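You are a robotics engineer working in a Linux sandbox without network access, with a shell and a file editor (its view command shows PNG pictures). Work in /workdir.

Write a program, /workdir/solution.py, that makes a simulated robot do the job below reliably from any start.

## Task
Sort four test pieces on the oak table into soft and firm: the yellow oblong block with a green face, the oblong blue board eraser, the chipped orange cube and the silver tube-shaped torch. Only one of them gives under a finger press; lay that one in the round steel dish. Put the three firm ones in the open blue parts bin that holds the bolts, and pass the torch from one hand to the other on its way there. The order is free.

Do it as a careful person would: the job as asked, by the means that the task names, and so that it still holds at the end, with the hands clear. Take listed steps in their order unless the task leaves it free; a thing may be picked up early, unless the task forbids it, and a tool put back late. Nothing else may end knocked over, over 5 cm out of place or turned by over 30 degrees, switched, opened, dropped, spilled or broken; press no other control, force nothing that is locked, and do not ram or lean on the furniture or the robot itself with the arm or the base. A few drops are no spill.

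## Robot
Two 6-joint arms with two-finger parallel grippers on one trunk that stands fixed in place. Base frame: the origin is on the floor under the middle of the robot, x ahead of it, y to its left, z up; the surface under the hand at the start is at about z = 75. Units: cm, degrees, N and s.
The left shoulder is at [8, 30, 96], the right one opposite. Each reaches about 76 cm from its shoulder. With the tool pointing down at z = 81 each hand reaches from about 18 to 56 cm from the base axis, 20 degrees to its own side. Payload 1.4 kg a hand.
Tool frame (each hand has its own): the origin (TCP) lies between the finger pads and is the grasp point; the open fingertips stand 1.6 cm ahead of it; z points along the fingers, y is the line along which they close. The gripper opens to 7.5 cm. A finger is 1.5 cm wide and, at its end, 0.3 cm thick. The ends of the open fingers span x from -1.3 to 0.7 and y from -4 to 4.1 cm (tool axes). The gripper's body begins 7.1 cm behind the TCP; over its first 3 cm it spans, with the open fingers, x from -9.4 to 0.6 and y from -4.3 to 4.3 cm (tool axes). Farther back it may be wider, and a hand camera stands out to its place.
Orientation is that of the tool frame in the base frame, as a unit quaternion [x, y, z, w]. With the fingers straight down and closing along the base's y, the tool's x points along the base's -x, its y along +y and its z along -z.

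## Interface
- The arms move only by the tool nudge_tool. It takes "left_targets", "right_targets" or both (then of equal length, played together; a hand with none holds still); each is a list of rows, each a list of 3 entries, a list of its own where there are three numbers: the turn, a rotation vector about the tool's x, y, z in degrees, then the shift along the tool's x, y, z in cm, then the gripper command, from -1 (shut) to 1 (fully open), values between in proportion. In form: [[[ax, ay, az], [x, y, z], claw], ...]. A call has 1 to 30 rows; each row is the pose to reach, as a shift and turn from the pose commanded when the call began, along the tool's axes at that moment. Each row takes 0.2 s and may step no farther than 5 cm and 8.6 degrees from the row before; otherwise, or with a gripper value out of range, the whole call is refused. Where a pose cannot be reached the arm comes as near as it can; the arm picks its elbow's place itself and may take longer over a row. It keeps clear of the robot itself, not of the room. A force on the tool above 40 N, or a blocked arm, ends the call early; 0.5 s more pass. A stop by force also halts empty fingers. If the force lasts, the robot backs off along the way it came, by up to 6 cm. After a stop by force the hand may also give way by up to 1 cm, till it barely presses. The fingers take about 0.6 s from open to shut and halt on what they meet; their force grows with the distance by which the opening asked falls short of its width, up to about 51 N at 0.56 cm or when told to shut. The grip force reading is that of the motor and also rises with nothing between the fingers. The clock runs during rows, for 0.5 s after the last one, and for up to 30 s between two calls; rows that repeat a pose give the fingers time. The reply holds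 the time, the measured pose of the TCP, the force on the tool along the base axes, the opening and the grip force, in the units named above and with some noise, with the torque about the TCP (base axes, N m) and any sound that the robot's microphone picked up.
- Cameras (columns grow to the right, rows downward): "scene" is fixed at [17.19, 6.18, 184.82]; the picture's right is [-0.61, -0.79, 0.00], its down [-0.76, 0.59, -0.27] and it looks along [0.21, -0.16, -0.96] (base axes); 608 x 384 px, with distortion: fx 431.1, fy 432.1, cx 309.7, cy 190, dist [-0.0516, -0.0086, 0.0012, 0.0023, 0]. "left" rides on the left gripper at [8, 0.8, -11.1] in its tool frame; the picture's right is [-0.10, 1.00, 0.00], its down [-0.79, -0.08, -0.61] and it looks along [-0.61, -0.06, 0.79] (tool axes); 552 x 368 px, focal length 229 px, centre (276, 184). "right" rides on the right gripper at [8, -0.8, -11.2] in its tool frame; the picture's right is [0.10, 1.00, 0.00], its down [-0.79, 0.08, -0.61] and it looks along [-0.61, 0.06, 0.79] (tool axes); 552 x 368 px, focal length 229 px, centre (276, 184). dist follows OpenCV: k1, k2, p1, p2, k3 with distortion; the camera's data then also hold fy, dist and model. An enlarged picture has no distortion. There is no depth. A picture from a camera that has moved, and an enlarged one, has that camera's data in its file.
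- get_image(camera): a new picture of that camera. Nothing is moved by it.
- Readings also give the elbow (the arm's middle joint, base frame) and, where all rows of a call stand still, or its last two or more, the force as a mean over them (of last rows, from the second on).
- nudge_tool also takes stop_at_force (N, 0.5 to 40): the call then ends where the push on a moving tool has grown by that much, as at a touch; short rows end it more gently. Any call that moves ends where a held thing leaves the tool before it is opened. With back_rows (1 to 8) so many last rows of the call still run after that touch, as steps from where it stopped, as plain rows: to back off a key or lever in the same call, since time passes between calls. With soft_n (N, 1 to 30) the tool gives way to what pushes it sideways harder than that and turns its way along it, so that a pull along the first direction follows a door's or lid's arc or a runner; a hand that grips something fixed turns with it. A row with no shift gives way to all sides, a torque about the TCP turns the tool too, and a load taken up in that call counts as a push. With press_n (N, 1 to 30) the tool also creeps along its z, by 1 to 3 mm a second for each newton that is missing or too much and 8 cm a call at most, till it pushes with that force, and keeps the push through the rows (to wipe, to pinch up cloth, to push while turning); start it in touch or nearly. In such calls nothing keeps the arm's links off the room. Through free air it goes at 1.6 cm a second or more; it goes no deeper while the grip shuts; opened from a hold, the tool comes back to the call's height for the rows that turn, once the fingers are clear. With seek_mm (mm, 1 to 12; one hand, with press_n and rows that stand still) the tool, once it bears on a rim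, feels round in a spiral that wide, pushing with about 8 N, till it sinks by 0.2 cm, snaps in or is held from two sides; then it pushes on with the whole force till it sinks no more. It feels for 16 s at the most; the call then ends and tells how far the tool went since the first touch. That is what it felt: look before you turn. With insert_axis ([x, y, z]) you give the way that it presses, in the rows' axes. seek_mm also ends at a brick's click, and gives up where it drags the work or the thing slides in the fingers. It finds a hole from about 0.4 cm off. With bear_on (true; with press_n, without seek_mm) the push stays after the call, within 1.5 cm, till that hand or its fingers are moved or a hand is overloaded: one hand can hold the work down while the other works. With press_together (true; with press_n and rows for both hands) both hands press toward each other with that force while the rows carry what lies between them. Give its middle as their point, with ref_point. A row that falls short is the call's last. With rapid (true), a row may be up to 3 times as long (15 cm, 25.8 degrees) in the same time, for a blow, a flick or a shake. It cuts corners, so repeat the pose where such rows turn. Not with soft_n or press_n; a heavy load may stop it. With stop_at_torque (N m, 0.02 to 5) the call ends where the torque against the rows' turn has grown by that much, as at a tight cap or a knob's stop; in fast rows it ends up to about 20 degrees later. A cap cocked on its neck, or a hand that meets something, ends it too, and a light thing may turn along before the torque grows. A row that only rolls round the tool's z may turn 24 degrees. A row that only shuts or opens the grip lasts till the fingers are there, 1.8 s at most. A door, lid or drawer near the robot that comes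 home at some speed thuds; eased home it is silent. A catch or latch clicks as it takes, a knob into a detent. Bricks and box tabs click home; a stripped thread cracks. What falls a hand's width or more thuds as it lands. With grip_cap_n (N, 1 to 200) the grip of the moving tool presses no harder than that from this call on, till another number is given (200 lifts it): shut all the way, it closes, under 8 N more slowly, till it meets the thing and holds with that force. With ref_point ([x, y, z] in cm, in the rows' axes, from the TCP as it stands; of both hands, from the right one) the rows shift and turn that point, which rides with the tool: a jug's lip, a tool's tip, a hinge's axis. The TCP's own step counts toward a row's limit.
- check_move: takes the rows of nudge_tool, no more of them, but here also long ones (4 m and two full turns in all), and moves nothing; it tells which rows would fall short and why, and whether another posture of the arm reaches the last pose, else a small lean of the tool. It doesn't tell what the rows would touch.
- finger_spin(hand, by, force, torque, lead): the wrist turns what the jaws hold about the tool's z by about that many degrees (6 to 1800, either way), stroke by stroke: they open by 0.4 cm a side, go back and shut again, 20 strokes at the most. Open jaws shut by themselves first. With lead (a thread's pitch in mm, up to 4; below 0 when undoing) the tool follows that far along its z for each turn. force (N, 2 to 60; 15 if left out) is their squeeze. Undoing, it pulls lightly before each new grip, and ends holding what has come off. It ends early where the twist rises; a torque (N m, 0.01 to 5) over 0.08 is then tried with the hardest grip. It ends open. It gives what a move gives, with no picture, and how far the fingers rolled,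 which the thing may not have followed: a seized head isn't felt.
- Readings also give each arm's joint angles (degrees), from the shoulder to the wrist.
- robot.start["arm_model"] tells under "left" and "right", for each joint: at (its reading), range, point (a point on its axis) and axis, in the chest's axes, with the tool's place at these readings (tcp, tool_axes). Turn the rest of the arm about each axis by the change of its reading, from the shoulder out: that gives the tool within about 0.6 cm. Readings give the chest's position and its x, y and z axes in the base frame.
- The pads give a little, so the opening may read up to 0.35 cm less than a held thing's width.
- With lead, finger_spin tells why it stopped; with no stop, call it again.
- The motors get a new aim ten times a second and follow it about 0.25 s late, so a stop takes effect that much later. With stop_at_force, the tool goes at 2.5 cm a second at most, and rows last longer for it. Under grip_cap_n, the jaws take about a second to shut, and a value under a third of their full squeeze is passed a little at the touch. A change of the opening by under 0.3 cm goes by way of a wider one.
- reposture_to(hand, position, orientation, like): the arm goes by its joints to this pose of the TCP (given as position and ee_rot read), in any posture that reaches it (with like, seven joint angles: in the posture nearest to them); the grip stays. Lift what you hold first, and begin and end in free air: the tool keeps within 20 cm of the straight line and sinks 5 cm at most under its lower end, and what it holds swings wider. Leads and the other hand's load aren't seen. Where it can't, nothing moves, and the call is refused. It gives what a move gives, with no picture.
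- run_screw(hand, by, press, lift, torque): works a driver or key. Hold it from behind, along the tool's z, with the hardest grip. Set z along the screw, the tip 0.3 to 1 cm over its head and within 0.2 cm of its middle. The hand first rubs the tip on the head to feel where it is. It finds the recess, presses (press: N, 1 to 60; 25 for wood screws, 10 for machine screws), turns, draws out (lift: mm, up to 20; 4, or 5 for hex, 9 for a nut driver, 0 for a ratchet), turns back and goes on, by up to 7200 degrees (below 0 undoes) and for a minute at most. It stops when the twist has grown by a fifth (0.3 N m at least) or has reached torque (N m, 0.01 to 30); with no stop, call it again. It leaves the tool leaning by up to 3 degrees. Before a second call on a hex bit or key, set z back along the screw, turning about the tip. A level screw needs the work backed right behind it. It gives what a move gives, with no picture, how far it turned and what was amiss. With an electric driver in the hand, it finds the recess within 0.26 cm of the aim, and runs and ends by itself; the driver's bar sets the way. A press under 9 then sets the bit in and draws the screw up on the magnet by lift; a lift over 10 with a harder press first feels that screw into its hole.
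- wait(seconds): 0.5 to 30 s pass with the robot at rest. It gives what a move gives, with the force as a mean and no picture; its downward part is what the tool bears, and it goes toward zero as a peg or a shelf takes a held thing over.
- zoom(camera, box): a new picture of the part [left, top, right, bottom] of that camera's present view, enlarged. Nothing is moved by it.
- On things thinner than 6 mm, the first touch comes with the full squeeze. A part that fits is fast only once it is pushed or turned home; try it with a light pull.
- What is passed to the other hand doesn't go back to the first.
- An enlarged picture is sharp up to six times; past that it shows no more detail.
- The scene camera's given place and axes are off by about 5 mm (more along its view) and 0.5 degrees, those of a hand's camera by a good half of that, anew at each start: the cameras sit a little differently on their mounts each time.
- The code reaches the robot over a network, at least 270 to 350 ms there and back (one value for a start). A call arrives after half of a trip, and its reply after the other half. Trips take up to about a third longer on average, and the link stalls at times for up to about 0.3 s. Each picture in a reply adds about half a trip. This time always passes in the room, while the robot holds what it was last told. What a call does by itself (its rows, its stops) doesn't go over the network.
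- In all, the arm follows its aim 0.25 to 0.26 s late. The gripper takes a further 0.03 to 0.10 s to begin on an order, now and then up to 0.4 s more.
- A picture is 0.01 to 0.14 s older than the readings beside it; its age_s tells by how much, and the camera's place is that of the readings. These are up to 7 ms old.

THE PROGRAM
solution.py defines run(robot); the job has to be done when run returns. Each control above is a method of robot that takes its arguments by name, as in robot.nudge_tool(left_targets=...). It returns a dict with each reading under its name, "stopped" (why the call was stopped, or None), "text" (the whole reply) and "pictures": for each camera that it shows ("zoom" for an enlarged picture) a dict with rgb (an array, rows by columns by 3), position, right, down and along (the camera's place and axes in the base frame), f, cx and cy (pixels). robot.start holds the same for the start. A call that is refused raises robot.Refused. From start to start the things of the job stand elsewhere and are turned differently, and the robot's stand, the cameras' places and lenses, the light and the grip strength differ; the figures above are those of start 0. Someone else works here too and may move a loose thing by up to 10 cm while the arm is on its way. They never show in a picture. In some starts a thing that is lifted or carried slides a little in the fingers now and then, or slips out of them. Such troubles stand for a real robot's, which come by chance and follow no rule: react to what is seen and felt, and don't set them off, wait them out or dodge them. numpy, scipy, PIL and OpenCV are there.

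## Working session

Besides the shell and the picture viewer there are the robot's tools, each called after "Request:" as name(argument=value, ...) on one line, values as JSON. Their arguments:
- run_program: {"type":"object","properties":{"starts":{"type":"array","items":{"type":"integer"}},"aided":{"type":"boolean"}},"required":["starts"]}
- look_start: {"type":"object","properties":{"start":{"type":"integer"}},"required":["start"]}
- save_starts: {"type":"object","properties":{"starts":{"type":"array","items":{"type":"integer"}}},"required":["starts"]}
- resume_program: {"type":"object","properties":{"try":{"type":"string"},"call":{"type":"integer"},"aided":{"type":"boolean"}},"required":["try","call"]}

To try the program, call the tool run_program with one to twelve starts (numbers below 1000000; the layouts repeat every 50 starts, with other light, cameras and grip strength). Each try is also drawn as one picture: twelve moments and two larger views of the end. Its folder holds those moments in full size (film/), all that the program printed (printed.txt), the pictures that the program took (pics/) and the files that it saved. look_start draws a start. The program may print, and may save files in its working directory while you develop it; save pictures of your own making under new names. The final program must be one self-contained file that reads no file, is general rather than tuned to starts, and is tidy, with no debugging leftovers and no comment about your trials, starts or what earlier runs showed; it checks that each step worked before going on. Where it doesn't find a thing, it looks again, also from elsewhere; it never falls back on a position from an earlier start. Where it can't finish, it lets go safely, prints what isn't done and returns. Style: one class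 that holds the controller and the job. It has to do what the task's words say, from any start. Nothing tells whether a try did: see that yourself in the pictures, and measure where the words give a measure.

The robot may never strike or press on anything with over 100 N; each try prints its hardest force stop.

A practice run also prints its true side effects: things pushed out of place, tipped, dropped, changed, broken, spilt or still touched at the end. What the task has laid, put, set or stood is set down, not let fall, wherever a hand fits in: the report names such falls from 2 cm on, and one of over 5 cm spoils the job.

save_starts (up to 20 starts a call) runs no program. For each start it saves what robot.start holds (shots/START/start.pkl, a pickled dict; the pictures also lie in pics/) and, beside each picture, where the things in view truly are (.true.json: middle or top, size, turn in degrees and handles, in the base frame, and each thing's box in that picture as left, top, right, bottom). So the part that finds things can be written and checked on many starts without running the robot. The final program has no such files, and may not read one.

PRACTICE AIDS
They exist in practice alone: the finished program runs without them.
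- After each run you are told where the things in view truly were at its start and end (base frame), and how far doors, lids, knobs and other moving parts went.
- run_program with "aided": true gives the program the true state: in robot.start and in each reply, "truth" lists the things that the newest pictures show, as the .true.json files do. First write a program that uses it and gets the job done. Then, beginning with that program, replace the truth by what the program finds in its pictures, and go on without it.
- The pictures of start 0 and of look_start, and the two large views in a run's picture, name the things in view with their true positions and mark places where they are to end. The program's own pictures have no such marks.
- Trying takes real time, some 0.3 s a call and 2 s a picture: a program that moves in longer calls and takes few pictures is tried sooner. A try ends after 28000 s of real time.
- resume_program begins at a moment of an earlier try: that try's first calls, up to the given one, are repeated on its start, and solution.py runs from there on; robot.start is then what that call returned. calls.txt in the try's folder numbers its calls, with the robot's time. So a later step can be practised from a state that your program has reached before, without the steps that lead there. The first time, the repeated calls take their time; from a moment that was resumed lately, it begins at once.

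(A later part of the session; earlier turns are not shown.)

Request:
run_program(starts=[20,21,22,23,24,25,26,27,28,29], aided=false)

```text
start 20: the program ran to its end; ended at 371 s after 195 calls; force stops 0; side effects: none; picture: runs/018_start20/film.png
truly, at the start (base frame, cm): sponge middle [33.4, -22.0, 76.6]; parts dish top [54.0, -25.4, 76.4], turned 16.0 degrees; torch middle [46.7, 27.6, 77.2], turned 83.0 degrees; blue parts bin top [55.0, 8.0, 75.2], turned -90.0 degrees; board eraser middle [33.5, 14.2, 76.5], turned 63.0 degrees; chipped orange cube middle [29.2, -2.8, 76.5], turned -38.0 degrees; bolt middle [50.4, 8.0, 76.2], turned -90.0 degrees; bolt middle [53.6, 8.0, 76.2], turned -90.0 degrees; blue parts bin middle [55.0, 8.0, 79.5], turned -90.0 degrees; turntable power switch middle [35.2, -45.0, 82.3], turned to 0.0 degrees (shut 0.0, open 60.0); bolt middle [56.8, 8.0, 76.2], turned -90.0 degrees; steel parts dish middle [54.0, -25.4, 77.1], turned 16.0 degrees; bolt middle [60.0, 8.0, 76.2], turned -90.0 degrees; turntable mode switch middle [35.2, -50.5, 82.3], turned to 0.0 degrees (shut 0.0, open 60.0)
truly, at the end (base frame, cm): sponge middle [54.3, -25.6, 78.0]; parts dish top [54.0, -25.4, 76.4], turned 16.0 degrees; torch middle [55.2, 13.0, 76.9], turned -4.0 degrees; blue parts bin top [55.0, 8.3, 75.2], turned -90.0 degrees; board eraser middle [56.8, 6.5, 77.9], turned -2.0 degrees; chipped orange cube middle [48.0, 7.2, 76.8], turned -92.0 degrees; turntable mode switch middle [35.2, -50.5, 82.3], turned to 0.0 degrees (shut 0.0, open 60.0); turntable speed switch middle [35.2, -56.0, 82.3], turned to 0.0 degrees (shut 0.0, open 60.0); turntable power switch middle [35.2, -45.0, 82.3],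 turned to 0.0 degrees (shut 0.0, open 60.0); turntable reset button middle [35.2, -61.5, 81.7], slid to -0.0 (shut 0.0, open 0.3); turntable start button middle [35.2, -67.0, 81.7], slid to -0.0 (shut 0.0, open 0.3); turntable disc middle [49.5, -56.0, 82.2], turned to 0.0 degrees (shut 0.0, open 360.0); green practice cube middle [54.3, 54.7, 76.8], turned -88.0 degrees; blue practice cube middle [54.3, 58.5, 76.8], turned -90.0 degrees; red practice cube middle [54.3, 62.3, 76.8], turned -92.0 degrees; hex key middle [54.5, 44.0, 75.2], turned -86.0 degrees
truly, parts that move: turntable power switch turns from 0 (shut) to 60 (open) degrees: 0 at the start, 0 to 0 on the way, 0 at the end; turntable mode switch turns from 0 (shut) to 60 (open) degrees: 0 at the start, 0 to 0 on the way, 0 at the end; turntable speed switch turns from 0 (shut) to 60 (open) degrees: 0 at the start, 0 to 0 on the way, 0 at the end; turntable reset button slides from 0 (shut) to 3 (open) mm: -0 at the start, -0 to -0 on the way, -0 at the end; turntable start button slides from 0 (shut) to 3 (open) mm: -0 at the start, -0 to -0 on the way, -0 at the end; turntable disc turns from 0 (shut) to 360 (open) degrees: 0 at the start, 0 to 0 on the way, 0 at the end; top pedestal drawer slides from 0 (shut) to 455 (open) mm: 0 at the start, 0 to 0 on the way, 0 at the end
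All four pieces are sorted.

start 21: the program ran to its end; ended at 377 s after 202 calls; force stops 0; side effects: none; picture: runs/018_start21/film.png
truly, at the start (base frame, cm): sponge middle [33.6, -24.9, 76.6]; parts dish top [67.1, -20.2, 76.4], turned 91.0 degrees; torch middle [41.4, 33.2, 77.2], turned -46.0 degrees; blue parts bin top [55.0, 3.0, 75.2], turned -90.0 degrees; board eraser middle [33.1, 12.5, 76.5], turned 79.0 degrees; chipped orange cube middle [43.4, -9.3, 76.5], turned 96.0 degrees; turntable power switch middle [35.2, -50.0, 82.3], turned to 0.0 degrees (shut 0.0, open 60.0); turntable mode switch middle [35.2, -55.5, 82.3], turned to 0.0 degrees (shut 0.0, open 60.0); turntable speed switch middle [35.2, -61.0, 82.3], turned to 0.0 degrees (shut 0.0, open 60.0); turntable reset button middle [35.2, -66.5, 81.7], slid to -0.0 (shut 0.0, open 0.3); turntable disc middle [49.5, -61.0, 82.2], turned to 0.0 degrees (shut 0.0, open 360.0); turntable start button middle [35.2, -72.0, 81.7], slid to -0.0 (shut 0.0, open 0.3); bolt middle [50.4, 3.0, 76.2], turned -90.0 degrees; bolt middle [53.6, 3.0, 76.2], turned -90.0 degrees; blue parts bin middle [55.0, 3.0, 79.5], turned -90.0 degrees; bolt middle [56.8, 3.0, 76.2], turned -90.0 degrees
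truly, at the end (base frame, cm): sponge middle [67.8, -20.6, 78.0]; parts dish top [67.1, -20.2, 76.4], turned 91.0 degrees; torch middle [55.5, 8.1, 76.9], turned -5.0 degrees; blue parts bin top [55.1, 3.3, 75.2], turned -90.0 degrees; board eraser middle [56.5, 2.6, 78.2], turned 171.0 degrees; chipped orange cube middle [48.0, 2.8, 76.8], turned 88.0 degrees; turntable power switch middle [35.2, -50.0, 82.3], turned to 0.0 degrees (shut 0.0, open 60.0); turntable mode switch middle [35.2, -55.5, 82.3], turned to 0.0 degrees (shut 0.0, open 60.0); turntable speed switch middle [35.2, -61.0, 82.3], turned to 0.0 degrees (shut 0.0, open 60.0); turntable start button middle [35.2, -72.0, 81.7], slid to -0.0 (shut 0.0, open 0.3); turntable disc middle [49.5, -61.0, 82.2], turned to 0.0 degrees (shut 0.0, open 360.0); blue practice cube middle [54.3, 53.5, 76.8], turned -90.0 degrees; green practice cube middle [54.3, 49.7, 76.8], turned -88.0 degrees; red practice cube middle [54.3, 57.3, 76.8], turned -92.0 degrees; cube tray middle [56.2, 53.5, 75.8], turned -90.0 degrees; hex key middle [54.5, 39.0, 75.2], turned -86.0 degrees
truly, parts that move: turntable power switch turns from 0 (shut) to 60 (open) degrees: 0 at the start, 0 to 0 on the way, 0 at the end; turntable mode switch turns from 0 (shut) to 60 (open) degrees: 0 at the start, 0 to 0 on the way, 0 at the end; turntable speed switch turns from 0 (shut) to 60 (open) degrees: 0 at the start, 0 to 0 on the way, 0 at the end; turntable reset button slides from 0 (shut) to 3 (open) mm: -0 at the start, -0 to -0 on the way, -0 at the end; turntable disc turns from 0 (shut) to 360 (open) degrees: 0 at the start, 0 to 0 on the way, 0 at the end; turntable start button slides from 0 (shut) to 3 (open) mm: -0 at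 the start, -0 to -0 on the way, -0 at the end; laptop lid turns from 0 (shut) to 113 (open) degrees: 113.1 at the start, 113.1 to 113.1 on the way, 113.1 at the end; laptop enter key slides from 0 (shut) to 1 (open) mm: -0 at the start, -0 to -0 on the way, -0 at the end
All four pieces are sorted.

start 22: the program ran to its end; ended at 362 s after 193 calls; force stops 0; side effects: none; picture: runs/018_start22/film.png
truly, at the start (base frame, cm): sponge middle [29.6, -18.5, 76.6]; parts dish top [57.9, -17.4, 76.4], turned -29.0 degrees; torch middle [38.5, 35.3, 77.2], turned 73.0 degrees; blue parts bin top [55.0, 8.0, 75.2], turned -90.0 degrees; board eraser middle [30.6, 12.1, 76.5], turned -141.0 degrees; chipped orange cube middle [43.0, -3.0, 76.5], turned 11.0 degrees; turntable power switch middle [35.2, -45.0, 82.3], turned to 0.0 degrees (shut 0.0, open 60.0); steel parts dish middle [57.9, -17.4, 77.1], turned -29.0 degrees; turntable speed switch middle [35.2, -56.0, 82.3], turned to 0.0 degrees (shut 0.0, open 60.0); turntable disc middle [49.5, -56.0, 82.2], turned to 0.0 degrees (shut 0.0, open 360.0); turntable reset button middle [35.2, -61.5, 81.7], slid to -0.0 (shut 0.0, open 0.3); bolt middle [50.4, 8.0, 76.2], turned -90.0 degrees; turntable start button middle [35.2, -67.0, 81.7], slid to -0.0 (shut 0.0, open 0.3); bolt middle [53.6, 8.0, 76.2], turned -90.0 degrees; blue parts bin middle [55.0, 8.0, 79.5], turned -90.0 degrees; bolt middle [56.8, 8.0, 76.2], turned -90.0 degrees
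truly, at the end (base frame, cm): sponge middle [58.4, -17.1, 78.0]; parts dish top [57.9, -17.4, 76.4], turned -29.0 degrees; torch middle [55.5, 13.3, 77.1], turned -174.0 degrees; blue parts bin top [55.0, 8.2, 75.2], turned -90.0 degrees; board eraser middle [56.7, 7.0, 77.9], turned 180.0 degrees; chipped orange cube middle [48.7, 7.0, 76.8], turned 91.0 degrees; turntable speed switch middle [35.2, -56.0, 82.3], turned to 0.0 degrees (shut 0.0, open 60.0); turntable mode switch middle [35.2, -50.5, 82.3], turned to 0.0 degrees (shut 0.0, open 60.0); turntable reset button middle [35.2, -61.5, 81.7], slid to -0.0 (shut 0.0, open 0.3); turntable power switch middle [35.2, -45.0, 82.3], turned to 0.0 degrees (shut 0.0, open 60.0); turntable start button middle [35.2, -67.0, 81.7], slid to -0.0 (shut 0.0, open 0.3); turntable disc middle [49.5, -56.0, 82.2], turned to 0.0 degrees (shut 0.0, open 360.0); green practice cube middle [54.3, 54.7, 76.8], turned -88.0 degrees; blue practice cube middle [54.3, 58.5, 76.8], turned -90.0 degrees; red practice cube middle [54.3, 62.3, 76.8], turned -92.0 degrees; hex key middle [54.5, 44.0, 75.2], turned -86.0 degrees
truly, parts that move: turntable power switch turns from 0 (shut) to 60 (open) degrees: 0 at the start, 0 to 0 on the way, 0 at the end; turntable speed switch turns from 0 (shut) to 60 (open) degrees: 0 at the start, 0 to 0 on the way, 0 at the end; turntable disc turns from 0 (shut) to 360 (open) degrees: 0 at the start, 0 to 0 on the way, 0 at the end; turntable reset button slides from 0 (shut) to 3 (open) mm: -0 at the start, -0 to -0 on the way, -0 at the end; turntable start button slides from 0 (shut) to 3 (open) mm: -0 at the start, -0 to -0 on the way, -0 at the end; top pedestal drawer slides from 0 (shut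) to 455 (open) mm: 0 at the start, 0 to 0 on the way, 0 at the end; turntable mode switch turns from 0 (shut) to 60 (open) degrees: 0 at the start, 0 to 0 on the way, 0 at the end; laptop lid turns from 0 (shut) to 113 (open) degrees: 113.1 at the start, 113.1 to 113.1 on the way, 113.1 at the end
All four pieces are sorted.

start 23: the program ran to its end; ended at 381 s after 200 calls; force stops 0; side effects: none; picture: runs/018_start23/film.png
truly, at the start (base frame, cm): sponge middle [35.0, -23.4, 76.6]; parts dish top [52.9, -28.9, 76.4], turned -78.0 degrees; torch middle [49.6, 21.4, 77.2], turned 84.0 degrees; blue parts bin top [55.0, 3.0, 75.2], turned -90.0 degrees; board eraser middle [34.7, 8.6, 76.5], turned -169.0 degrees; chipped orange cube middle [39.4, -0.4, 76.5], turned 38.0 degrees; turntable power switch middle [35.2, -50.0, 82.3], turned to 0.0 degrees (shut 0.0, open 60.0); turntable mode switch middle [35.2, -55.5, 82.3], turned to 0.0 degrees (shut 0.0, open 60.0); turntable speed switch middle [35.2, -61.0, 82.3], turned to 0.0 degrees (shut 0.0, open 60.0); turntable reset button middle [35.2, -66.5, 81.7], slid to -0.0 (shut 0.0, open 0.3); turntable start button middle [35.2, -72.0, 81.7], slid to -0.0 (shut 0.0, open 0.3); turntable disc middle [49.5, -61.0, 82.2], turned to 0.0 degrees (shut 0.0, open 360.0); bolt middle [50.4, 3.0, 76.2], turned -90.0 degrees; bolt middle [53.6, 3.0, 76.2], turned -90.0 degrees; blue parts bin middle [55.0, 3.0, 79.5], turned -90.0 degrees; bolt middle [56.8, 3.0, 76.2], turned -90.0 degrees
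truly, at the end (base frame, cm): sponge middle [52.9, -29.1, 78.0]; parts dish top [52.9, -28.9, 76.4], turned -78.0 degrees; torch middle [56.1, 7.6, 76.9], turned -5.0 degrees; blue parts bin top [55.1, 3.2, 75.2], turned -89.0 degrees; board eraser middle [57.0, 1.3, 77.9], turned 177.0 degrees; chipped orange cube middle [48.4, 1.9, 76.8], turned -180.0 degrees; turntable mode switch middle [35.2, -55.5, 82.3], turned to 0.0 degrees (shut 0.0, open 60.0); turntable power switch middle [35.2, -50.0, 82.3], turned to 0.0 degrees (shut 0.0, open 60.0); turntable speed switch middle [35.2, -61.0, 82.3], turned to 0.0 degrees (shut 0.0, open 60.0); turntable reset button middle [35.2, -66.5, 81.7], slid to -0.0 (shut 0.0, open 0.3); turntable start button middle [35.2, -72.0, 81.7], slid to -0.0 (shut 0.0, open 0.3); turntable disc middle [49.5, -61.0, 82.2], turned to 0.0 degrees (shut 0.0, open 360.0); blue practice cube middle [54.3, 53.5, 76.8], turned -90.0 degrees; green practice cube middle [54.3, 49.7, 76.8], turned -88.0 degrees; red practice cube middle [54.3, 57.3, 76.8], turned -92.0 degrees; cube tray middle [56.2, 53.5, 75.8], turned -90.0 degrees
truly, parts that move: turntable power switch turns from 0 (shut) to 60 (open) degrees: 0 at the start, 0 to 0 on the way, 0 at the end; turntable mode switch turns from 0 (shut) to 60 (open) degrees: 0 at the start, 0 to 0 on the way, 0 at the end; turntable speed switch turns from 0 (shut) to 60 (open) degrees: 0 at the start, 0 to 0 on the way, 0 at the end; turntable reset button slides from 0 (shut) to 3 (open) mm: -0 at the start, -0 to -0 on the way, -0 at the end; turntable start button slides from 0 (shut) to 3 (open) mm: -0 at the start, -0 to -0 on the way, -0 at the end; turntable disc turns from 0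 (shut) to 360 (open) degrees: 0 at the start, 0 to 0 on the way, 0 at the end; top pedestal drawer slides from 0 (shut) to 455 (open) mm: 0 at the start, 0 to 0 on the way, 0 at the end
All four pieces are sorted.

start 24: the program ran to its end; ended at 380 s after 201 calls; force stops 0; side effects: none; picture: runs/018_start24/film.png
truly, at the start (base frame, cm): sponge middle [29.3, -29.0, 76.6]; parts dish top [54.5, -23.4, 76.4], turned 32.0 degrees; torch middle [43.8, 26.4, 77.2], turned -41.0 degrees; blue parts bin top [55.0, 3.0, 75.2], turned -90.0 degrees; board eraser middle [33.1, 11.2, 76.5], turned -70.0 degrees; chipped orange cube middle [30.3, -1.0, 76.5], turned -104.0 degrees; hex key middle [54.5, 39.0, 75.2], turned -86.0 degrees; steel parts dish middle [54.5, -23.4, 77.1], turned 32.0 degrees; bolt middle [50.4, 3.0, 76.2], turned -90.0 degrees; green practice cube middle [54.3, 49.7, 76.8], turned -88.0 degrees; turntable power switch middle [35.2, -50.0, 82.3], turned to 0.0 degrees (shut 0.0, open 60.0); bolt middle [53.6, 3.0, 76.2], turned -90.0 degrees; blue parts bin middle [55.0, 3.0, 79.5], turned -90.0 degrees; blue practice cube middle [54.3, 53.5, 76.8], turned -90.0 degrees; bolt middle [56.8, 3.0, 76.2], turned -90.0 degrees; cube tray middle [56.2, 53.5, 75.8], turned -90.0 degrees
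truly, at the end (base frame, cm): sponge middle [54.3, -23.6, 78.0]; parts dish top [54.5, -23.4, 76.4], turned 32.0 degrees; torch middle [55.1, 8.0, 77.0], turned -4.0 degrees; blue parts bin top [55.0, 3.1, 75.2], turned -90.0 degrees; board eraser middle [56.9, 2.3, 78.2], turned 2.0 degrees; chipped orange cube middle [48.1, 2.2, 76.8], turned -7.0 degrees; turntable mode switch middle [35.2, -55.5, 82.3], turned to 0.0 degrees (shut 0.0, open 60.0); turntable power switch middle [35.2, -50.0, 82.3], turned to 0.0 degrees (shut 0.0, open 60.0); turntable speed switch middle [35.2, -61.0, 82.3], turned to 0.0 degrees (shut 0.0, open 60.0); turntable start button middle [35.2, -72.0, 81.7], slid to -0.0 (shut 0.0, open 0.3); turntable disc middle [49.5, -61.0, 82.2], turned to 0.0 degrees (shut 0.0, open 360.0); blue practice cube middle [54.3, 53.5, 76.8], turned -90.0 degrees; red practice cube middle [54.3, 57.3, 76.8], turned -92.0 degrees; green practice cube middle [54.3, 49.7, 76.8], turned -88.0 degrees; cube tray middle [56.2, 53.5, 75.8], turned -90.0 degrees
truly, parts that move: turntable power switch turns from 0 (shut) to 60 (open) degrees: 0 at the start, 0 to 0 on the way, 0 at the end; turntable mode switch turns from 0 (shut) to 60 (open) degrees: 0 at the start, 0 to 0 on the way, 0 at the end; turntable disc turns from 0 (shut) to 360 (open) degrees: 0 at the start, 0 to 0 on the way, 0 at the end; laptop lid turns from 0 (shut) to 113 (open) degrees: 113.1 at the start, 113.1 to 113.1 on the way, 113.1 at the end; laptop enter key slides from 0 (shut) to 1 (open) mm: -0 at the start, -0 to -0 on the way, -0 at the end; turntable speed switch turns from 0 (shut) to 60 (open) degrees: 0 at the start, 0 to 0 on the way, 0 at the end; turntable start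 button slides from 0 (shut) to 3 (open) mm: -0 at the start, -0 to -0 on the way, -0 at the end
Trying again: the torch is not where it was.
All four pieces are sorted.

start 25: the program ran to its end; ended at 395 s after 216 calls; force stops 0; side effects: none; picture: runs/018_start25/film.png
truly, at the start (base frame, cm): sponge middle [32.4, -25.0, 76.6]; parts dish top [56.2, -22.1, 76.4], turned -152.0 degrees; torch middle [32.6, 23.9, 77.2], turned -44.0 degrees; blue parts bin top [55.0, 3.0, 75.2], turned -90.0 degrees; board eraser middle [29.2, 0.5, 76.5], turned -73.0 degrees; chipped orange cube middle [37.2, -8.3, 76.5], turned -162.0 degrees; turntable power switch middle [35.2, -50.0, 82.3], turned to 0.0 degrees (shut 0.0, open 60.0); turntable mode switch middle [35.2, -55.5, 82.3], turned to 0.0 degrees (shut 0.0, open 60.0); turntable speed switch middle [35.2, -61.0, 82.3], turned to 0.0 degrees (shut 0.0, open 60.0); turntable reset button middle [35.2, -66.5, 81.7], slid to -0.0 (shut 0.0, open 0.3); turntable start button middle [35.2, -72.0, 81.7], slid to -0.0 (shut 0.0, open 0.3); turntable disc middle [49.5, -61.0, 82.2], turned to 0.0 degrees (shut 0.0, open 360.0); bolt middle [50.4, 3.0, 76.2], turned -90.0 degrees; bolt middle [53.6, 3.0, 76.2], turned -90.0 degrees; blue parts bin middle [55.0, 3.0, 79.5], turned -90.0 degrees; bolt middle [56.8, 3.0, 76.2], turned -90.0 degrees
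truly, at the end (base frame, cm): sponge middle [56.3, -21.8, 78.0]; parts dish top [56.2, -22.1, 76.4], turned -152.0 degrees; torch middle [56.0, 7.9, 76.9], turned -3.0 degrees; blue parts bin top [55.0, 3.1, 75.2], turned -90.0 degrees; board eraser middle [55.8, 2.0, 78.0], turned 0.0 degrees; chipped orange cube middle [48.5, 1.7, 76.8], turned -90.0 degrees; turntable mode switch middle [35.2, -55.5, 82.3], turned to 0.0 degrees (shut 0.0, open 60.0); turntable speed switch middle [35.2, -61.0, 82.3], turned to 0.0 degrees (shut 0.0, open 60.0); turntable power switch middle [35.2, -50.0, 82.3], turned to 0.0 degrees (shut 0.0, open 60.0); turntable reset button middle [35.2, -66.5, 81.7], slid to -0.0 (shut 0.0, open 0.3); turntable start button middle [35.2, -72.0, 81.7], slid to -0.0 (shut 0.0, open 0.3); turntable disc middle [49.5, -61.0, 82.2], turned to 0.0 degrees (shut 0.0, open 360.0); blue practice cube middle [54.3, 53.5, 76.8], turned -90.0 degrees; red practice cube middle [54.3, 57.3, 76.8], turned -92.0 degrees; green practice cube middle [54.3, 49.7, 76.8], turned -88.0 degrees; cube tray middle [56.2, 53.5, 75.8], turned -90.0 degrees
truly, parts that move: turntable power switch turns from 0 (shut) to 60 (open) degrees: 0 at the start, 0 to 0 on the way, 0 at the end; turntable mode switch turns from 0 (shut) to 60 (open) degrees: 0 at the start, 0 to 0 on the way, 0 at the end; turntable speed switch turns from 0 (shut) to 60 (open) degrees: 0 at the start, 0 to 0 on the way, 0 at the end; turntable reset button slides from 0 (shut) to 3 (open) mm: -0 at the start, -0 to -0 on the way, -0 at the end; turntable start button slides from 0 (shut) to 3 (open) mm: -0 at the start, -0 to -0 on the way, -0 at the end; turntable disc turns from 0 (shut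) to 360 (open) degrees: 0 at the start, 0 to 0 on the way, 0 at the end; laptop enter key slides from 0 (shut) to 1 (open) mm: -0 at the start, -0 to -0 on the way, -0 at the end; top pedestal drawer slides from 0 (shut) to 455 (open) mm: 0 at the start, 0 to 0 on the way, 0 at the end
All four pieces are sorted.

start 26: the program ran to its end; ended at 456 s after 248 calls; force stops 0; side effects: none; picture: runs/018_start26/film.png
truly, at the start (base frame, cm): sponge middle [29.3, -13.2, 76.6]; parts dish top [57.4, -14.4, 76.4], turned 86.0 degrees; torch middle [37.2, 33.3, 77.2], turned 153.0 degrees; blue parts bin top [55.0, 8.0, 75.2], turned -90.0 degrees; board eraser middle [31.5, 9.7, 76.5], turned -127.0 degrees; chipped orange cube middle [41.0, 5.5, 76.5], turned 29.0 degrees; bolt middle [50.4, 8.0, 76.2], turned -90.0 degrees; bolt middle [53.6, 8.0, 76.2], turned -90.0 degrees; blue parts bin middle [55.0, 8.0, 79.5], turned -90.0 degrees; bolt middle [56.8, 8.0, 76.2], turned -90.0 degrees; turntable power switch middle [35.2, -45.0, 82.3], turned to 0.0 degrees (shut 0.0, open 60.0); steel parts dish middle [57.4, -14.4, 77.1], turned 86.0 degrees; bolt middle [60.0, 8.0, 76.2], turned -90.0 degrees
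truly, at the end (base frame, cm): sponge middle [57.7, -14.0, 78.0]; parts dish top [57.4, -14.4, 76.4], turned 86.0 degrees; torch middle [55.1, 12.8, 76.8], turned -3.0 degrees; blue parts bin top [55.0, 8.1, 75.2], turned -90.0 degrees; board eraser middle [56.7, 6.7, 77.9], turned -179.0 degrees; chipped orange cube middle [47.5, 7.1, 76.8], turned -179.0 degrees; turntable mode switch middle [35.2, -50.5, 82.3], turned to 0.0 degrees (shut 0.0, open 60.0); turntable speed switch middle [35.2, -56.0, 82.3], turned to 0.0 degrees (shut 0.0, open 60.0); turntable power switch middle [35.2, -45.0, 82.3], turned to 0.0 degrees (shut 0.0, open 60.0); turntable reset button middle [35.2, -61.5, 81.7], slid to -0.0 (shut 0.0, open 0.3); turntable start button middle [35.2, -67.0, 81.7], slid to -0.0 (shut 0.0, open 0.3); turntable disc middle [49.5, -56.0, 82.2], turned to 0.0 degrees (shut 0.0, open 360.0)
truly, parts that move: turntable power switch turns from 0 (shut) to 60 (open) degrees: 0 at the start, 0 to 0 on the way, 0 at the end; turntable mode switch turns from 0 (shut) to 60 (open) degrees: 0 at the start, 0 to 0 on the way, 0 at the end; turntable speed switch turns from 0 (shut) to 60 (open) degrees: 0 at the start, 0 to 0 on the way, 0 at the end; turntable reset button slides from 0 (shut) to 3 (open) mm: -0 at the start, -0 to -0 on the way, -0 at the end; turntable start button slides from 0 (shut) to 3 (open) mm: -0 at the start, -0 to -0 on the way, -0 at the end; turntable disc turns from 0 (shut) to 360 (open) degrees: 0 at the start, 0 to 0 on the way, 0 at the end; laptop power key slides from 0 (shut) to 1 (open) mm: -0 at the start, -0 to -0 on the way, -0 at the end; laptop enter key slides from 0 (shut) to 1 (open) mm: -0 at the start, -0 to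 -0 on the way, -0 at the end
Trying again: the torch met something on its way down.
All four pieces are sorted.

start 27: the program ran to its end; ended at 362 s after 189 calls; force stops 0; side effects: none; picture: runs/018_start27/film.png
truly, at the start (base frame, cm): sponge middle [30.6, -17.7, 76.6]; parts dish top [59.8, -31.2, 76.4], turned -13.0 degrees; torch middle [38.2, 15.9, 77.2], turned 111.0 degrees; blue parts bin top [55.0, -2.0, 75.2], turned -90.0 degrees; board eraser middle [38.0, 2.0, 76.5], turned 0.0 degrees; chipped orange cube middle [33.1, -6.0, 76.5], turned 65.0 degrees; bolt middle [50.4, -2.0, 76.2], turned -90.0 degrees; bolt middle [53.6, -2.0, 76.2], turned -90.0 degrees; blue parts bin middle [55.0, -2.0, 79.5], turned -90.0 degrees; bolt middle [56.8, -2.0, 76.2], turned -90.0 degrees; turntable power switch middle [35.2, -55.0, 82.3], turned to 0.0 degrees (shut 0.0, open 60.0); steel parts dish middle [59.8, -31.2, 77.1], turned -13.0 degrees; bolt middle [60.0, -2.0, 76.2], turned -90.0 degrees
truly, at the end (base frame, cm): sponge middle [59.8, -31.6, 78.0]; parts dish top [59.8, -31.2, 76.4], turned -13.0 degrees; torch middle [55.3, 2.6, 77.1], turned 2.0 degrees; blue parts bin top [55.1, -1.7, 75.2], turned -89.0 degrees; board eraser middle [56.9, -2.3, 78.2], turned -8.0 degrees; chipped orange cube middle [48.3, -3.3, 76.8], turned 92.0 degrees; turntable power switch middle [35.2, -55.0, 82.3], turned to 0.0 degrees (shut 0.0, open 60.0); turntable mode switch middle [35.2, -60.5, 82.3], turned to 0.0 degrees (shut 0.0, open 60.0); turntable reset button middle [35.2, -71.5, 81.7], slid to -0.0 (shut 0.0, open 0.3); turntable start button middle [35.2, -77.0, 81.7], slid to -0.0 (shut 0.0, open 0.3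); turntable disc middle [49.5, -66.0, 82.2], turned to 0.0 degrees (shut 0.0, open 360.0)
truly, parts that move: turntable power switch turns from 0 (shut) to 60 (open) degrees: 0 at the start, 0 to 0 on the way, 0 at the end; turntable mode switch turns from 0 (shut) to 60 (open) degrees: 0 at the start, 0 to 0 on the way, 0 at the end; turntable disc turns from 0 (shut) to 360 (open) degrees: 0 at the start, 0 to 0 on the way, 0 at the end; laptop power key slides from 0 (shut) to 1 (open) mm: -0 at the start, -0 to -0 on the way, -0 at the end; laptop lid turns from 0 (shut) to 113 (open) degrees: 113.1 at the start, 113.1 to 113.1 on the way, 113.1 at the end; laptop enter key slides from 0 (shut) to 1 (open) mm: -0 at the start, -0 to -0 on the way, -0 at the end; turntable reset button slides from 0 (shut) to 3 (open) mm: -0 at the start, -0 to -0 on the way, -0 at the end; turntable start button slides from 0 (shut) to 3 (open) mm: -0 at the start, -0 to -0 on the way, -0 at the end
All four pieces are sorted.

start 28: the program ran to its end; ended at 375 s after 191 calls; force stops 0; side effects: none; picture: runs/018_start28/film.png
truly, at the start (base frame, cm): sponge middle [36.6, -21.2, 76.6]; parts dish top [55.8, -32.7, 76.4], turned 43.0 degrees; torch middle [47.9, 21.4, 77.2], turned -161.0 degrees; blue parts bin top [55.0, -2.0, 75.2], turned -90.0 degrees; board eraser middle [29.4, -2.0, 76.5], turned 160.0 degrees; chipped orange cube middle [28.4, -12.5, 76.5], turned -180.0 degrees; hex key middle [54.5, 34.0, 75.2], turned -86.0 degrees; steel parts dish middle [55.8, -32.7, 77.1], turned 43.0 degrees; turntable power switch middle [35.2, -55.0, 82.3], turned to 0.0 degrees (shut 0.0, open 60.0); bolt middle [50.4, -2.0, 76.2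], turned -90.0 degrees; blue practice cube middle [54.3, 48.5, 76.8], turned -90.0 degrees; blue parts bin middle [55.0, -2.0, 79.5], turned -90.0 degrees; bolt middle [53.6, -2.0, 76.2], turned -90.0 degrees; red practice cube middle [54.3, 52.3, 76.8], turned -92.0 degrees; cube tray middle [56.2, 48.5, 75.8], turned -90.0 degrees; bolt middle [56.8, -2.0, 76.2], turned -90.0 degrees
truly, at the end (base frame, cm): sponge middle [55.9, -32.7, 78.0]; parts dish top [55.8, -32.7, 76.4], turned 43.0 degrees; torch middle [55.8, 2.7, 77.0], turned -1.0 degrees; blue parts bin top [55.0, -2.0, 75.2], turned -90.0 degrees; board eraser middle [56.7, -1.9, 78.3], turned -5.0 degrees; chipped orange cube middle [48.3, -2.8, 76.8], turned 90.0 degrees; turntable power switch middle [35.2, -55.0, 82.3], turned to 0.0 degrees (shut 0.0, open 60.0); turntable mode switch middle [35.2, -60.5, 82.3], turned to 0.0 degrees (shut 0.0, open 60.0); turntable reset button middle [35.2, -71.5, 81.7], slid to -0.0 (shut 0.0, open 0.3); turntable start button middle [35.2, -77.0, 81.7], slid to -0.0 (shut 0.0, open 0.3); turntable disc middle [49.5, -66.0, 82.2], turned to 0.0 degrees (shut 0.0, open 360.0)
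truly, parts that move: turntable power switch turns from 0 (shut) to 60 (open) degrees: 0 at the start, 0 to 0 on the way, 0 at the end; turntable mode switch turns from 0 (shut) to 60 (open) degrees: 0 at the start, 0 to 0 on the way, 0 at the end; turntable disc turns from 0 (shut) to 360 (open) degrees: 0 at the start, 0 to 0 on the way, 0 at the end; turntable reset button slides from 0 (shut) to 3 (open) mm: -0 at the start, -0 to -0 on the way, -0 at the end; turntable start button slides from 0 (shut) to 3 (open) mm: -0 at the start, -0 to -0 on the way, -0 at the end
All four pieces are sorted.

start 29: the program ran to its end; ended at 397 s after 205 calls; force stops 0; side effects: none; picture: runs/018_start29/film.png
truly, at the start (base frame, cm): sponge middle [35.0, -30.6, 76.6]; parts dish top [57.1, -29.4, 76.4], turned 22.0 degrees; torch middle [48.5, 25.7, 77.2], turned -150.0 degrees; blue parts bin top [55.0, 3.0, 75.2], turned -90.0 degrees; board eraser middle [33.7, 9.5, 76.5], turned -73.0 degrees; chipped orange cube middle [39.1, -7.8, 76.5], turned -1.0 degrees; turntable power switch middle [35.2, -50.0, 82.3], turned to 0.0 degrees (shut 0.0, open 60.0); turntable mode switch middle [35.2, -55.5, 82.3], turned to 0.0 degrees (shut 0.0, open 60.0); turntable speed switch middle [35.2, -61.0, 82.3], turned to 0.0 degrees (shut 0.0, open 60.0); turntable reset button middle [35.2, -66.5, 81.7], slid to -0.0 (shut 0.0, open 0.3); turntable start button middle [35.2, -72.0, 81.7], slid to -0.0 (shut 0.0, open 0.3); turntable disc middle [49.5, -61.0, 82.2], turned to 0.0 degrees (shut 0.0, open 360.0); bolt middle [50.4, 3.0, 76.2], turned -90.0 degrees; bolt middle [53.6, 3.0, 76.2], turned -90.0 degrees; blue parts bin middle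 [55.0, 3.0, 79.5], turned -90.0 degrees; bolt middle [56.8, 3.0, 76.2], turned -90.0 degrees
truly, at the end (base frame, cm): sponge middle [57.3, -29.5, 78.0]; parts dish top [57.1, -29.4, 76.4], turned 22.0 degrees; torch middle [55.7, 8.0, 77.1], turned -175.0 degrees; blue parts bin top [55.0, 3.1, 75.2], turned -90.0 degrees; board eraser middle [56.6, 1.5, 77.9], turned -10.0 degrees; chipped orange cube middle [48.0, 2.7, 76.8], turned 87.0 degrees; turntable mode switch middle [35.2, -55.5, 82.3], turned to 0.0 degrees (shut 0.0, open 60.0); turntable power switch middle [35.2, -50.0, 82.3], turned to 0.0 degrees (shut 0.0, open 60.0); turntable speed switch middle [35.2, -61.0, 82.3], turned to 0.0 degrees (shut 0.0, open 60.0); turntable reset button middle [35.2, -66.5, 81.7], slid to -0.0 (shut 0.0, open 0.3); turntable disc middle [49.5, -61.0, 82.2], turned to 0.0 degrees (shut 0.0, open 360.0); green practice cube middle [54.3, 49.7, 76.8], turned -88.0 degrees; blue practice cube middle [54.3, 53.5, 76.8], turned -90.0 degrees; red practice cube middle [54.3, 57.3, 76.8], turned -92.0 degrees; hex key middle [54.5, 39.0, 75.2], turned -86.0 degrees; cube tray middle [56.2, 53.5, 75.8], turned -90.0 degrees
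truly, parts that move: turntable power switch turns from 0 (shut) to 60 (open) degrees: 0 at the start, 0 to 0 on the way, 0 at the end; turntable mode switch turns from 0 (shut) to 60 (open) degrees: 0 at the start, 0 to 0 on the way, 0 at the end; turntable speed switch turns from 0 (shut) to 60 (open) degrees: 0 at the start, 0 to 0 on the way, 0 at the end; turntable reset button slides from 0 (shut) to 3 (open) mm: -0 at the start, -0 to -0 on the way, -0 at the end; turntable start button slides from 0 (shut) to 3 (open) mm: -0 at the start, -0 to -0 on the way, -0 at the end; turntable disc turns from 0 (shut) to 360 (open) degrees: 0 at the start, 0 to 0 on the way, 0 at the end; top pedestal drawer slides from 0 (shut) to 455 (open) mm: 0 at the start, 0 to 0 on the way, 0 at the end; laptop lid turns from 0 (shut) to 113 (open) degrees: 113.1 at the start, 113.1 to 113.1 on the way, 113.1 at the end
All four pieces are sorted.
```

```bash
cd /workdir; ls runs/018_start26 runs/018_start26/pics | head -30 | tr '\n' ' '; echo; ls runs/018_start26/pics | wc -l; sed -n '120,200p' runs/018_start26/calls.txt | cut -c1-150
```

```text
runs/018_start26: calls.txt film film.png pics printed.txt solution.py  runs/018_start26/pics: 000_left.json 000_left.png 000_right.json 000_right.png 000_scene.json 000_scene.png 004_zoom.json 004_zoom.png 005_zoom.json 005_zoom.png 006_zoom.json 006_zoom.png 007_zoom.json 007_zoom.png 008_zoom.json 008_zoom.png 013_right.json 013_right.png 017_right.json 017_right.png 030_right.json 
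164
120 220.2 s nudge_tool
121 221.8 s nudge_tool
122 223.8 s nudge_tool
123 225.3 s nudge_tool
124 226.6 s wait
125 226.9 s get_image
126 227.7 s zoom
127 236.6 s nudge_tool
128 241.4 s nudge_tool
129 243.0 s nudge_tool
130 244.5 s nudge_tool
131 245.9 s nudge_tool
132 247.2 s wait
133 247.6 s get_image
134 248.5 s zoom
135 254.6 s nudge_tool
136 255.9 s wait
137 256.2 s get_image
138 258.8 s nudge_tool
139 260.2 s nudge_tool
140 261.4 s wait
141 261.8 s get_image
142 262.6 s zoom
143 265.7 s nudge_tool
144 267.1 s nudge_tool
145 271.2 s nudge_tool
146 272.7 s nudge_tool
147 275.5 s nudge_tool
148 278.2 s nudge_tool
149 282.8 s nudge_tool
150 287.4 s nudge_tool
151 288.8 s wait
152 289.1 s get_image
153 290.0 s zoom
154 296.7 s nudge_tool
155 298.1 s wait
156 298.5 s get_image
157 299.2 s zoom
158 302.6 s nudge_tool
159 303.9 s wait
160 304.2 s get_image
161 304.9 s zoom
162 307.1 s nudge_tool
163 309.1 s nudge_tool
164 310.4 s wait
165 310.7 s get_image
166 311.2 s zoom
167 313.5 s nudge_tool
168 314.9 s nudge_tool
169 316.5 s nudge_tool
170 318.1 s nudge_tool
171 319.9 s nudge_tool
172 321.8 s nudge_tool
173 323.6 s nudge_tool
174 325.6 s nudge_tool
175 328.4 s wait
176 331.5 s nudge_tool
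177 332.8 s wait
178 333.1 s get_image
179 333.6 s zoom
180 337.1 s nudge_tool
181 338.5 s wait
182 338.8 s get_image
183 339.4 s zoom
184 341.8 s nudge_tool
185 343.2 s nudge_tool
186 345.3 s nudge_tool
187 346.6 s wait
188 346.9 s get_image
189 347.4 s zoom
190 349.6 s nudge_tool
191 351.0 s nudge_tool
192 352.4 s nudge_tool
193 354.1 s nudge_tool
194 355.7 s nudge_tool
195 357.6 s nudge_tool
196 359.4 s nudge_tool
197 361.2 s nudge_tool
198 363.0 s nudge_tool
199 365.1 s nudge_tool
200 367.6 s nudge_tool
```

View /workdir/runs/018_start26/film.png

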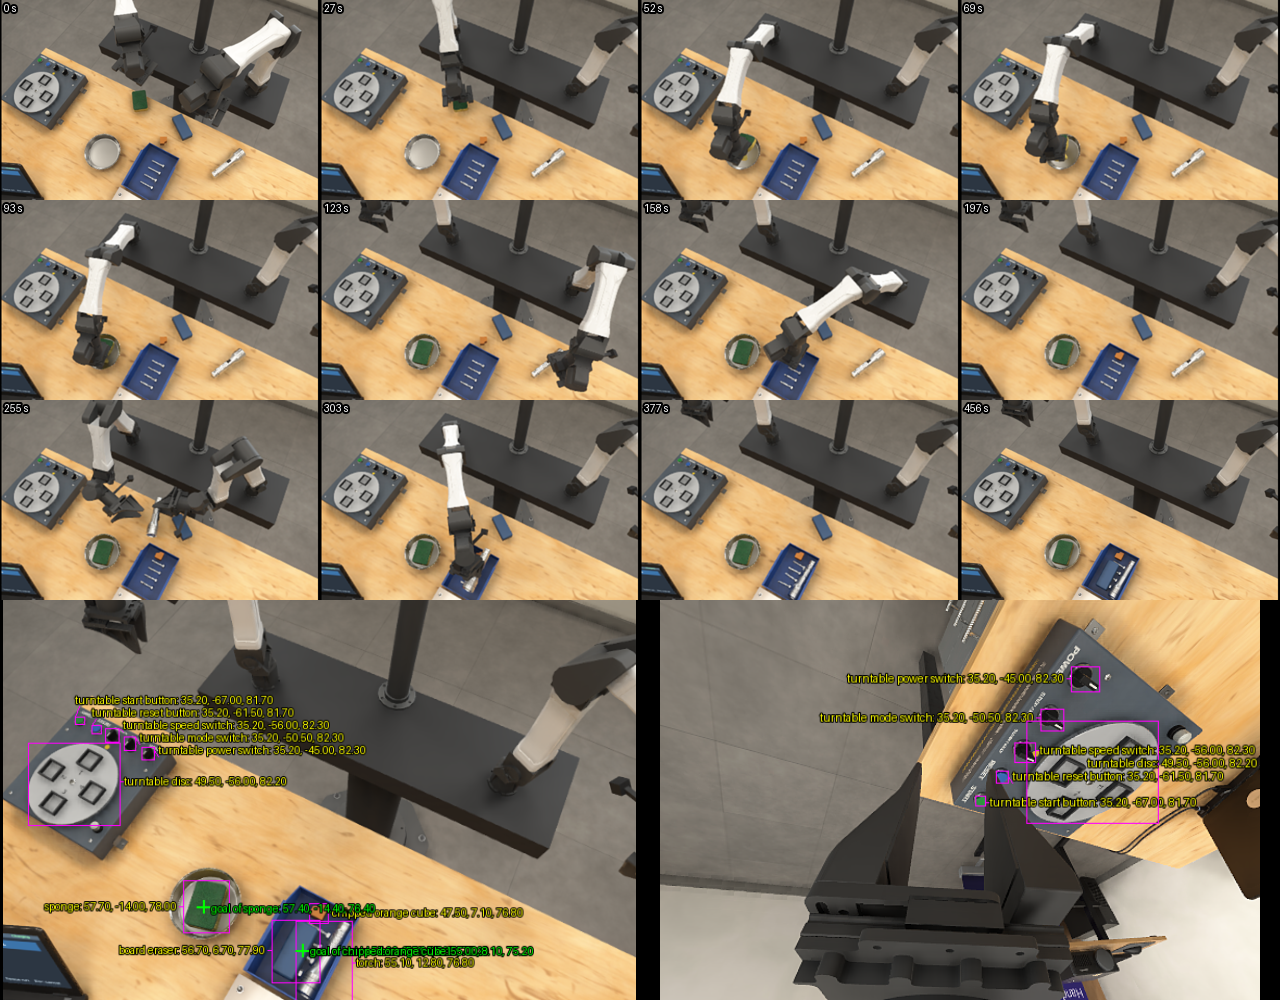

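```bash
cd /workdir; cat > dev/t_ho.py <<'EOF'
import glob,sys,os,cv2,numpy as np
tiles=[]
for d in sorted(glob.glob(f'/workdir/runs/{sys.argv[1]}')):
    P=sorted(glob.glob(d+'/pics/*.png'));s=''.join(os.path.basename(p)[4] for p in P)
    i=s.rfind('lzrlzrz')
    if i<0:i=s.rfind('rzlrzlz')
    print(d[-2:],i,end='; ')
    for k,t in((4,'before'),(6,'after')):
        im=cv2.resize(cv2.imread(P[i+k]),(300,190));cv2.putText(im,d.split('start')[1]+' '+t,(4,18),0,0.6,(0,0,255),2);tiles.append(im)
while len(tiles)%4:tiles.append(tiles[0]*0)
cv2.imwrite('/workdir/view/ho.png',np.vstack([np.hstack(tiles[i:i+4]) for i in range(0,len(tiles),4)]))
EOF
python dev/t_ho.py '018*'
```

```text
20 38; 21 38; 22 38; 23 38; 24 46; 25 38; 26 46; 27 38; 28 38; 29 42; 
```

View /workdir/view/ho.png

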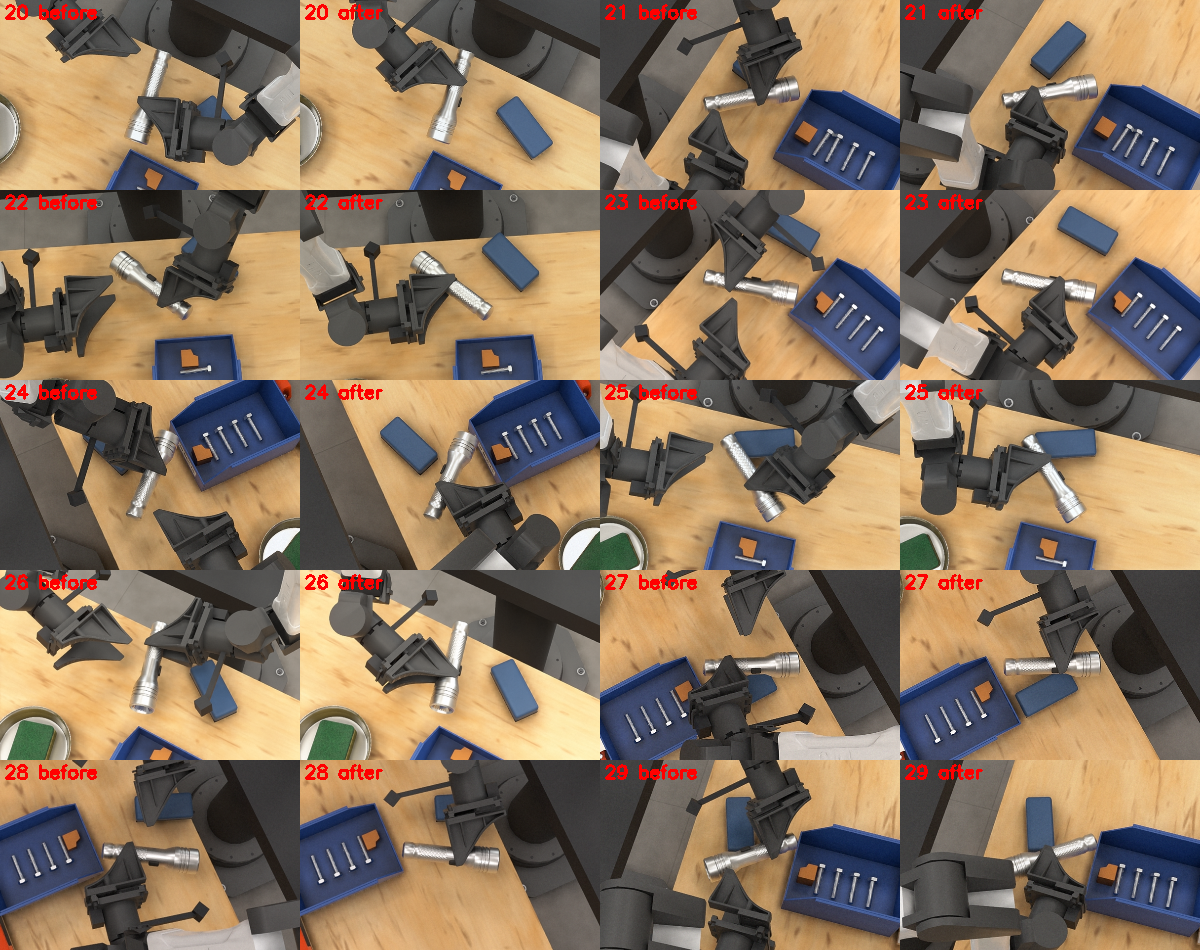

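```bash
cd /workdir; python - <<'EOF'
import glob,os,cv2,numpy as np
P=sorted(glob.glob('runs/018_start24/film/*'));print(len(P))
T=[cv2.resize(cv2.imread(p),(400,253)) for p in (P[0],P[6],P[7])]
cv2.imwrite('view/s24.png',np.hstack(T))
EOF
```

```text
12
```

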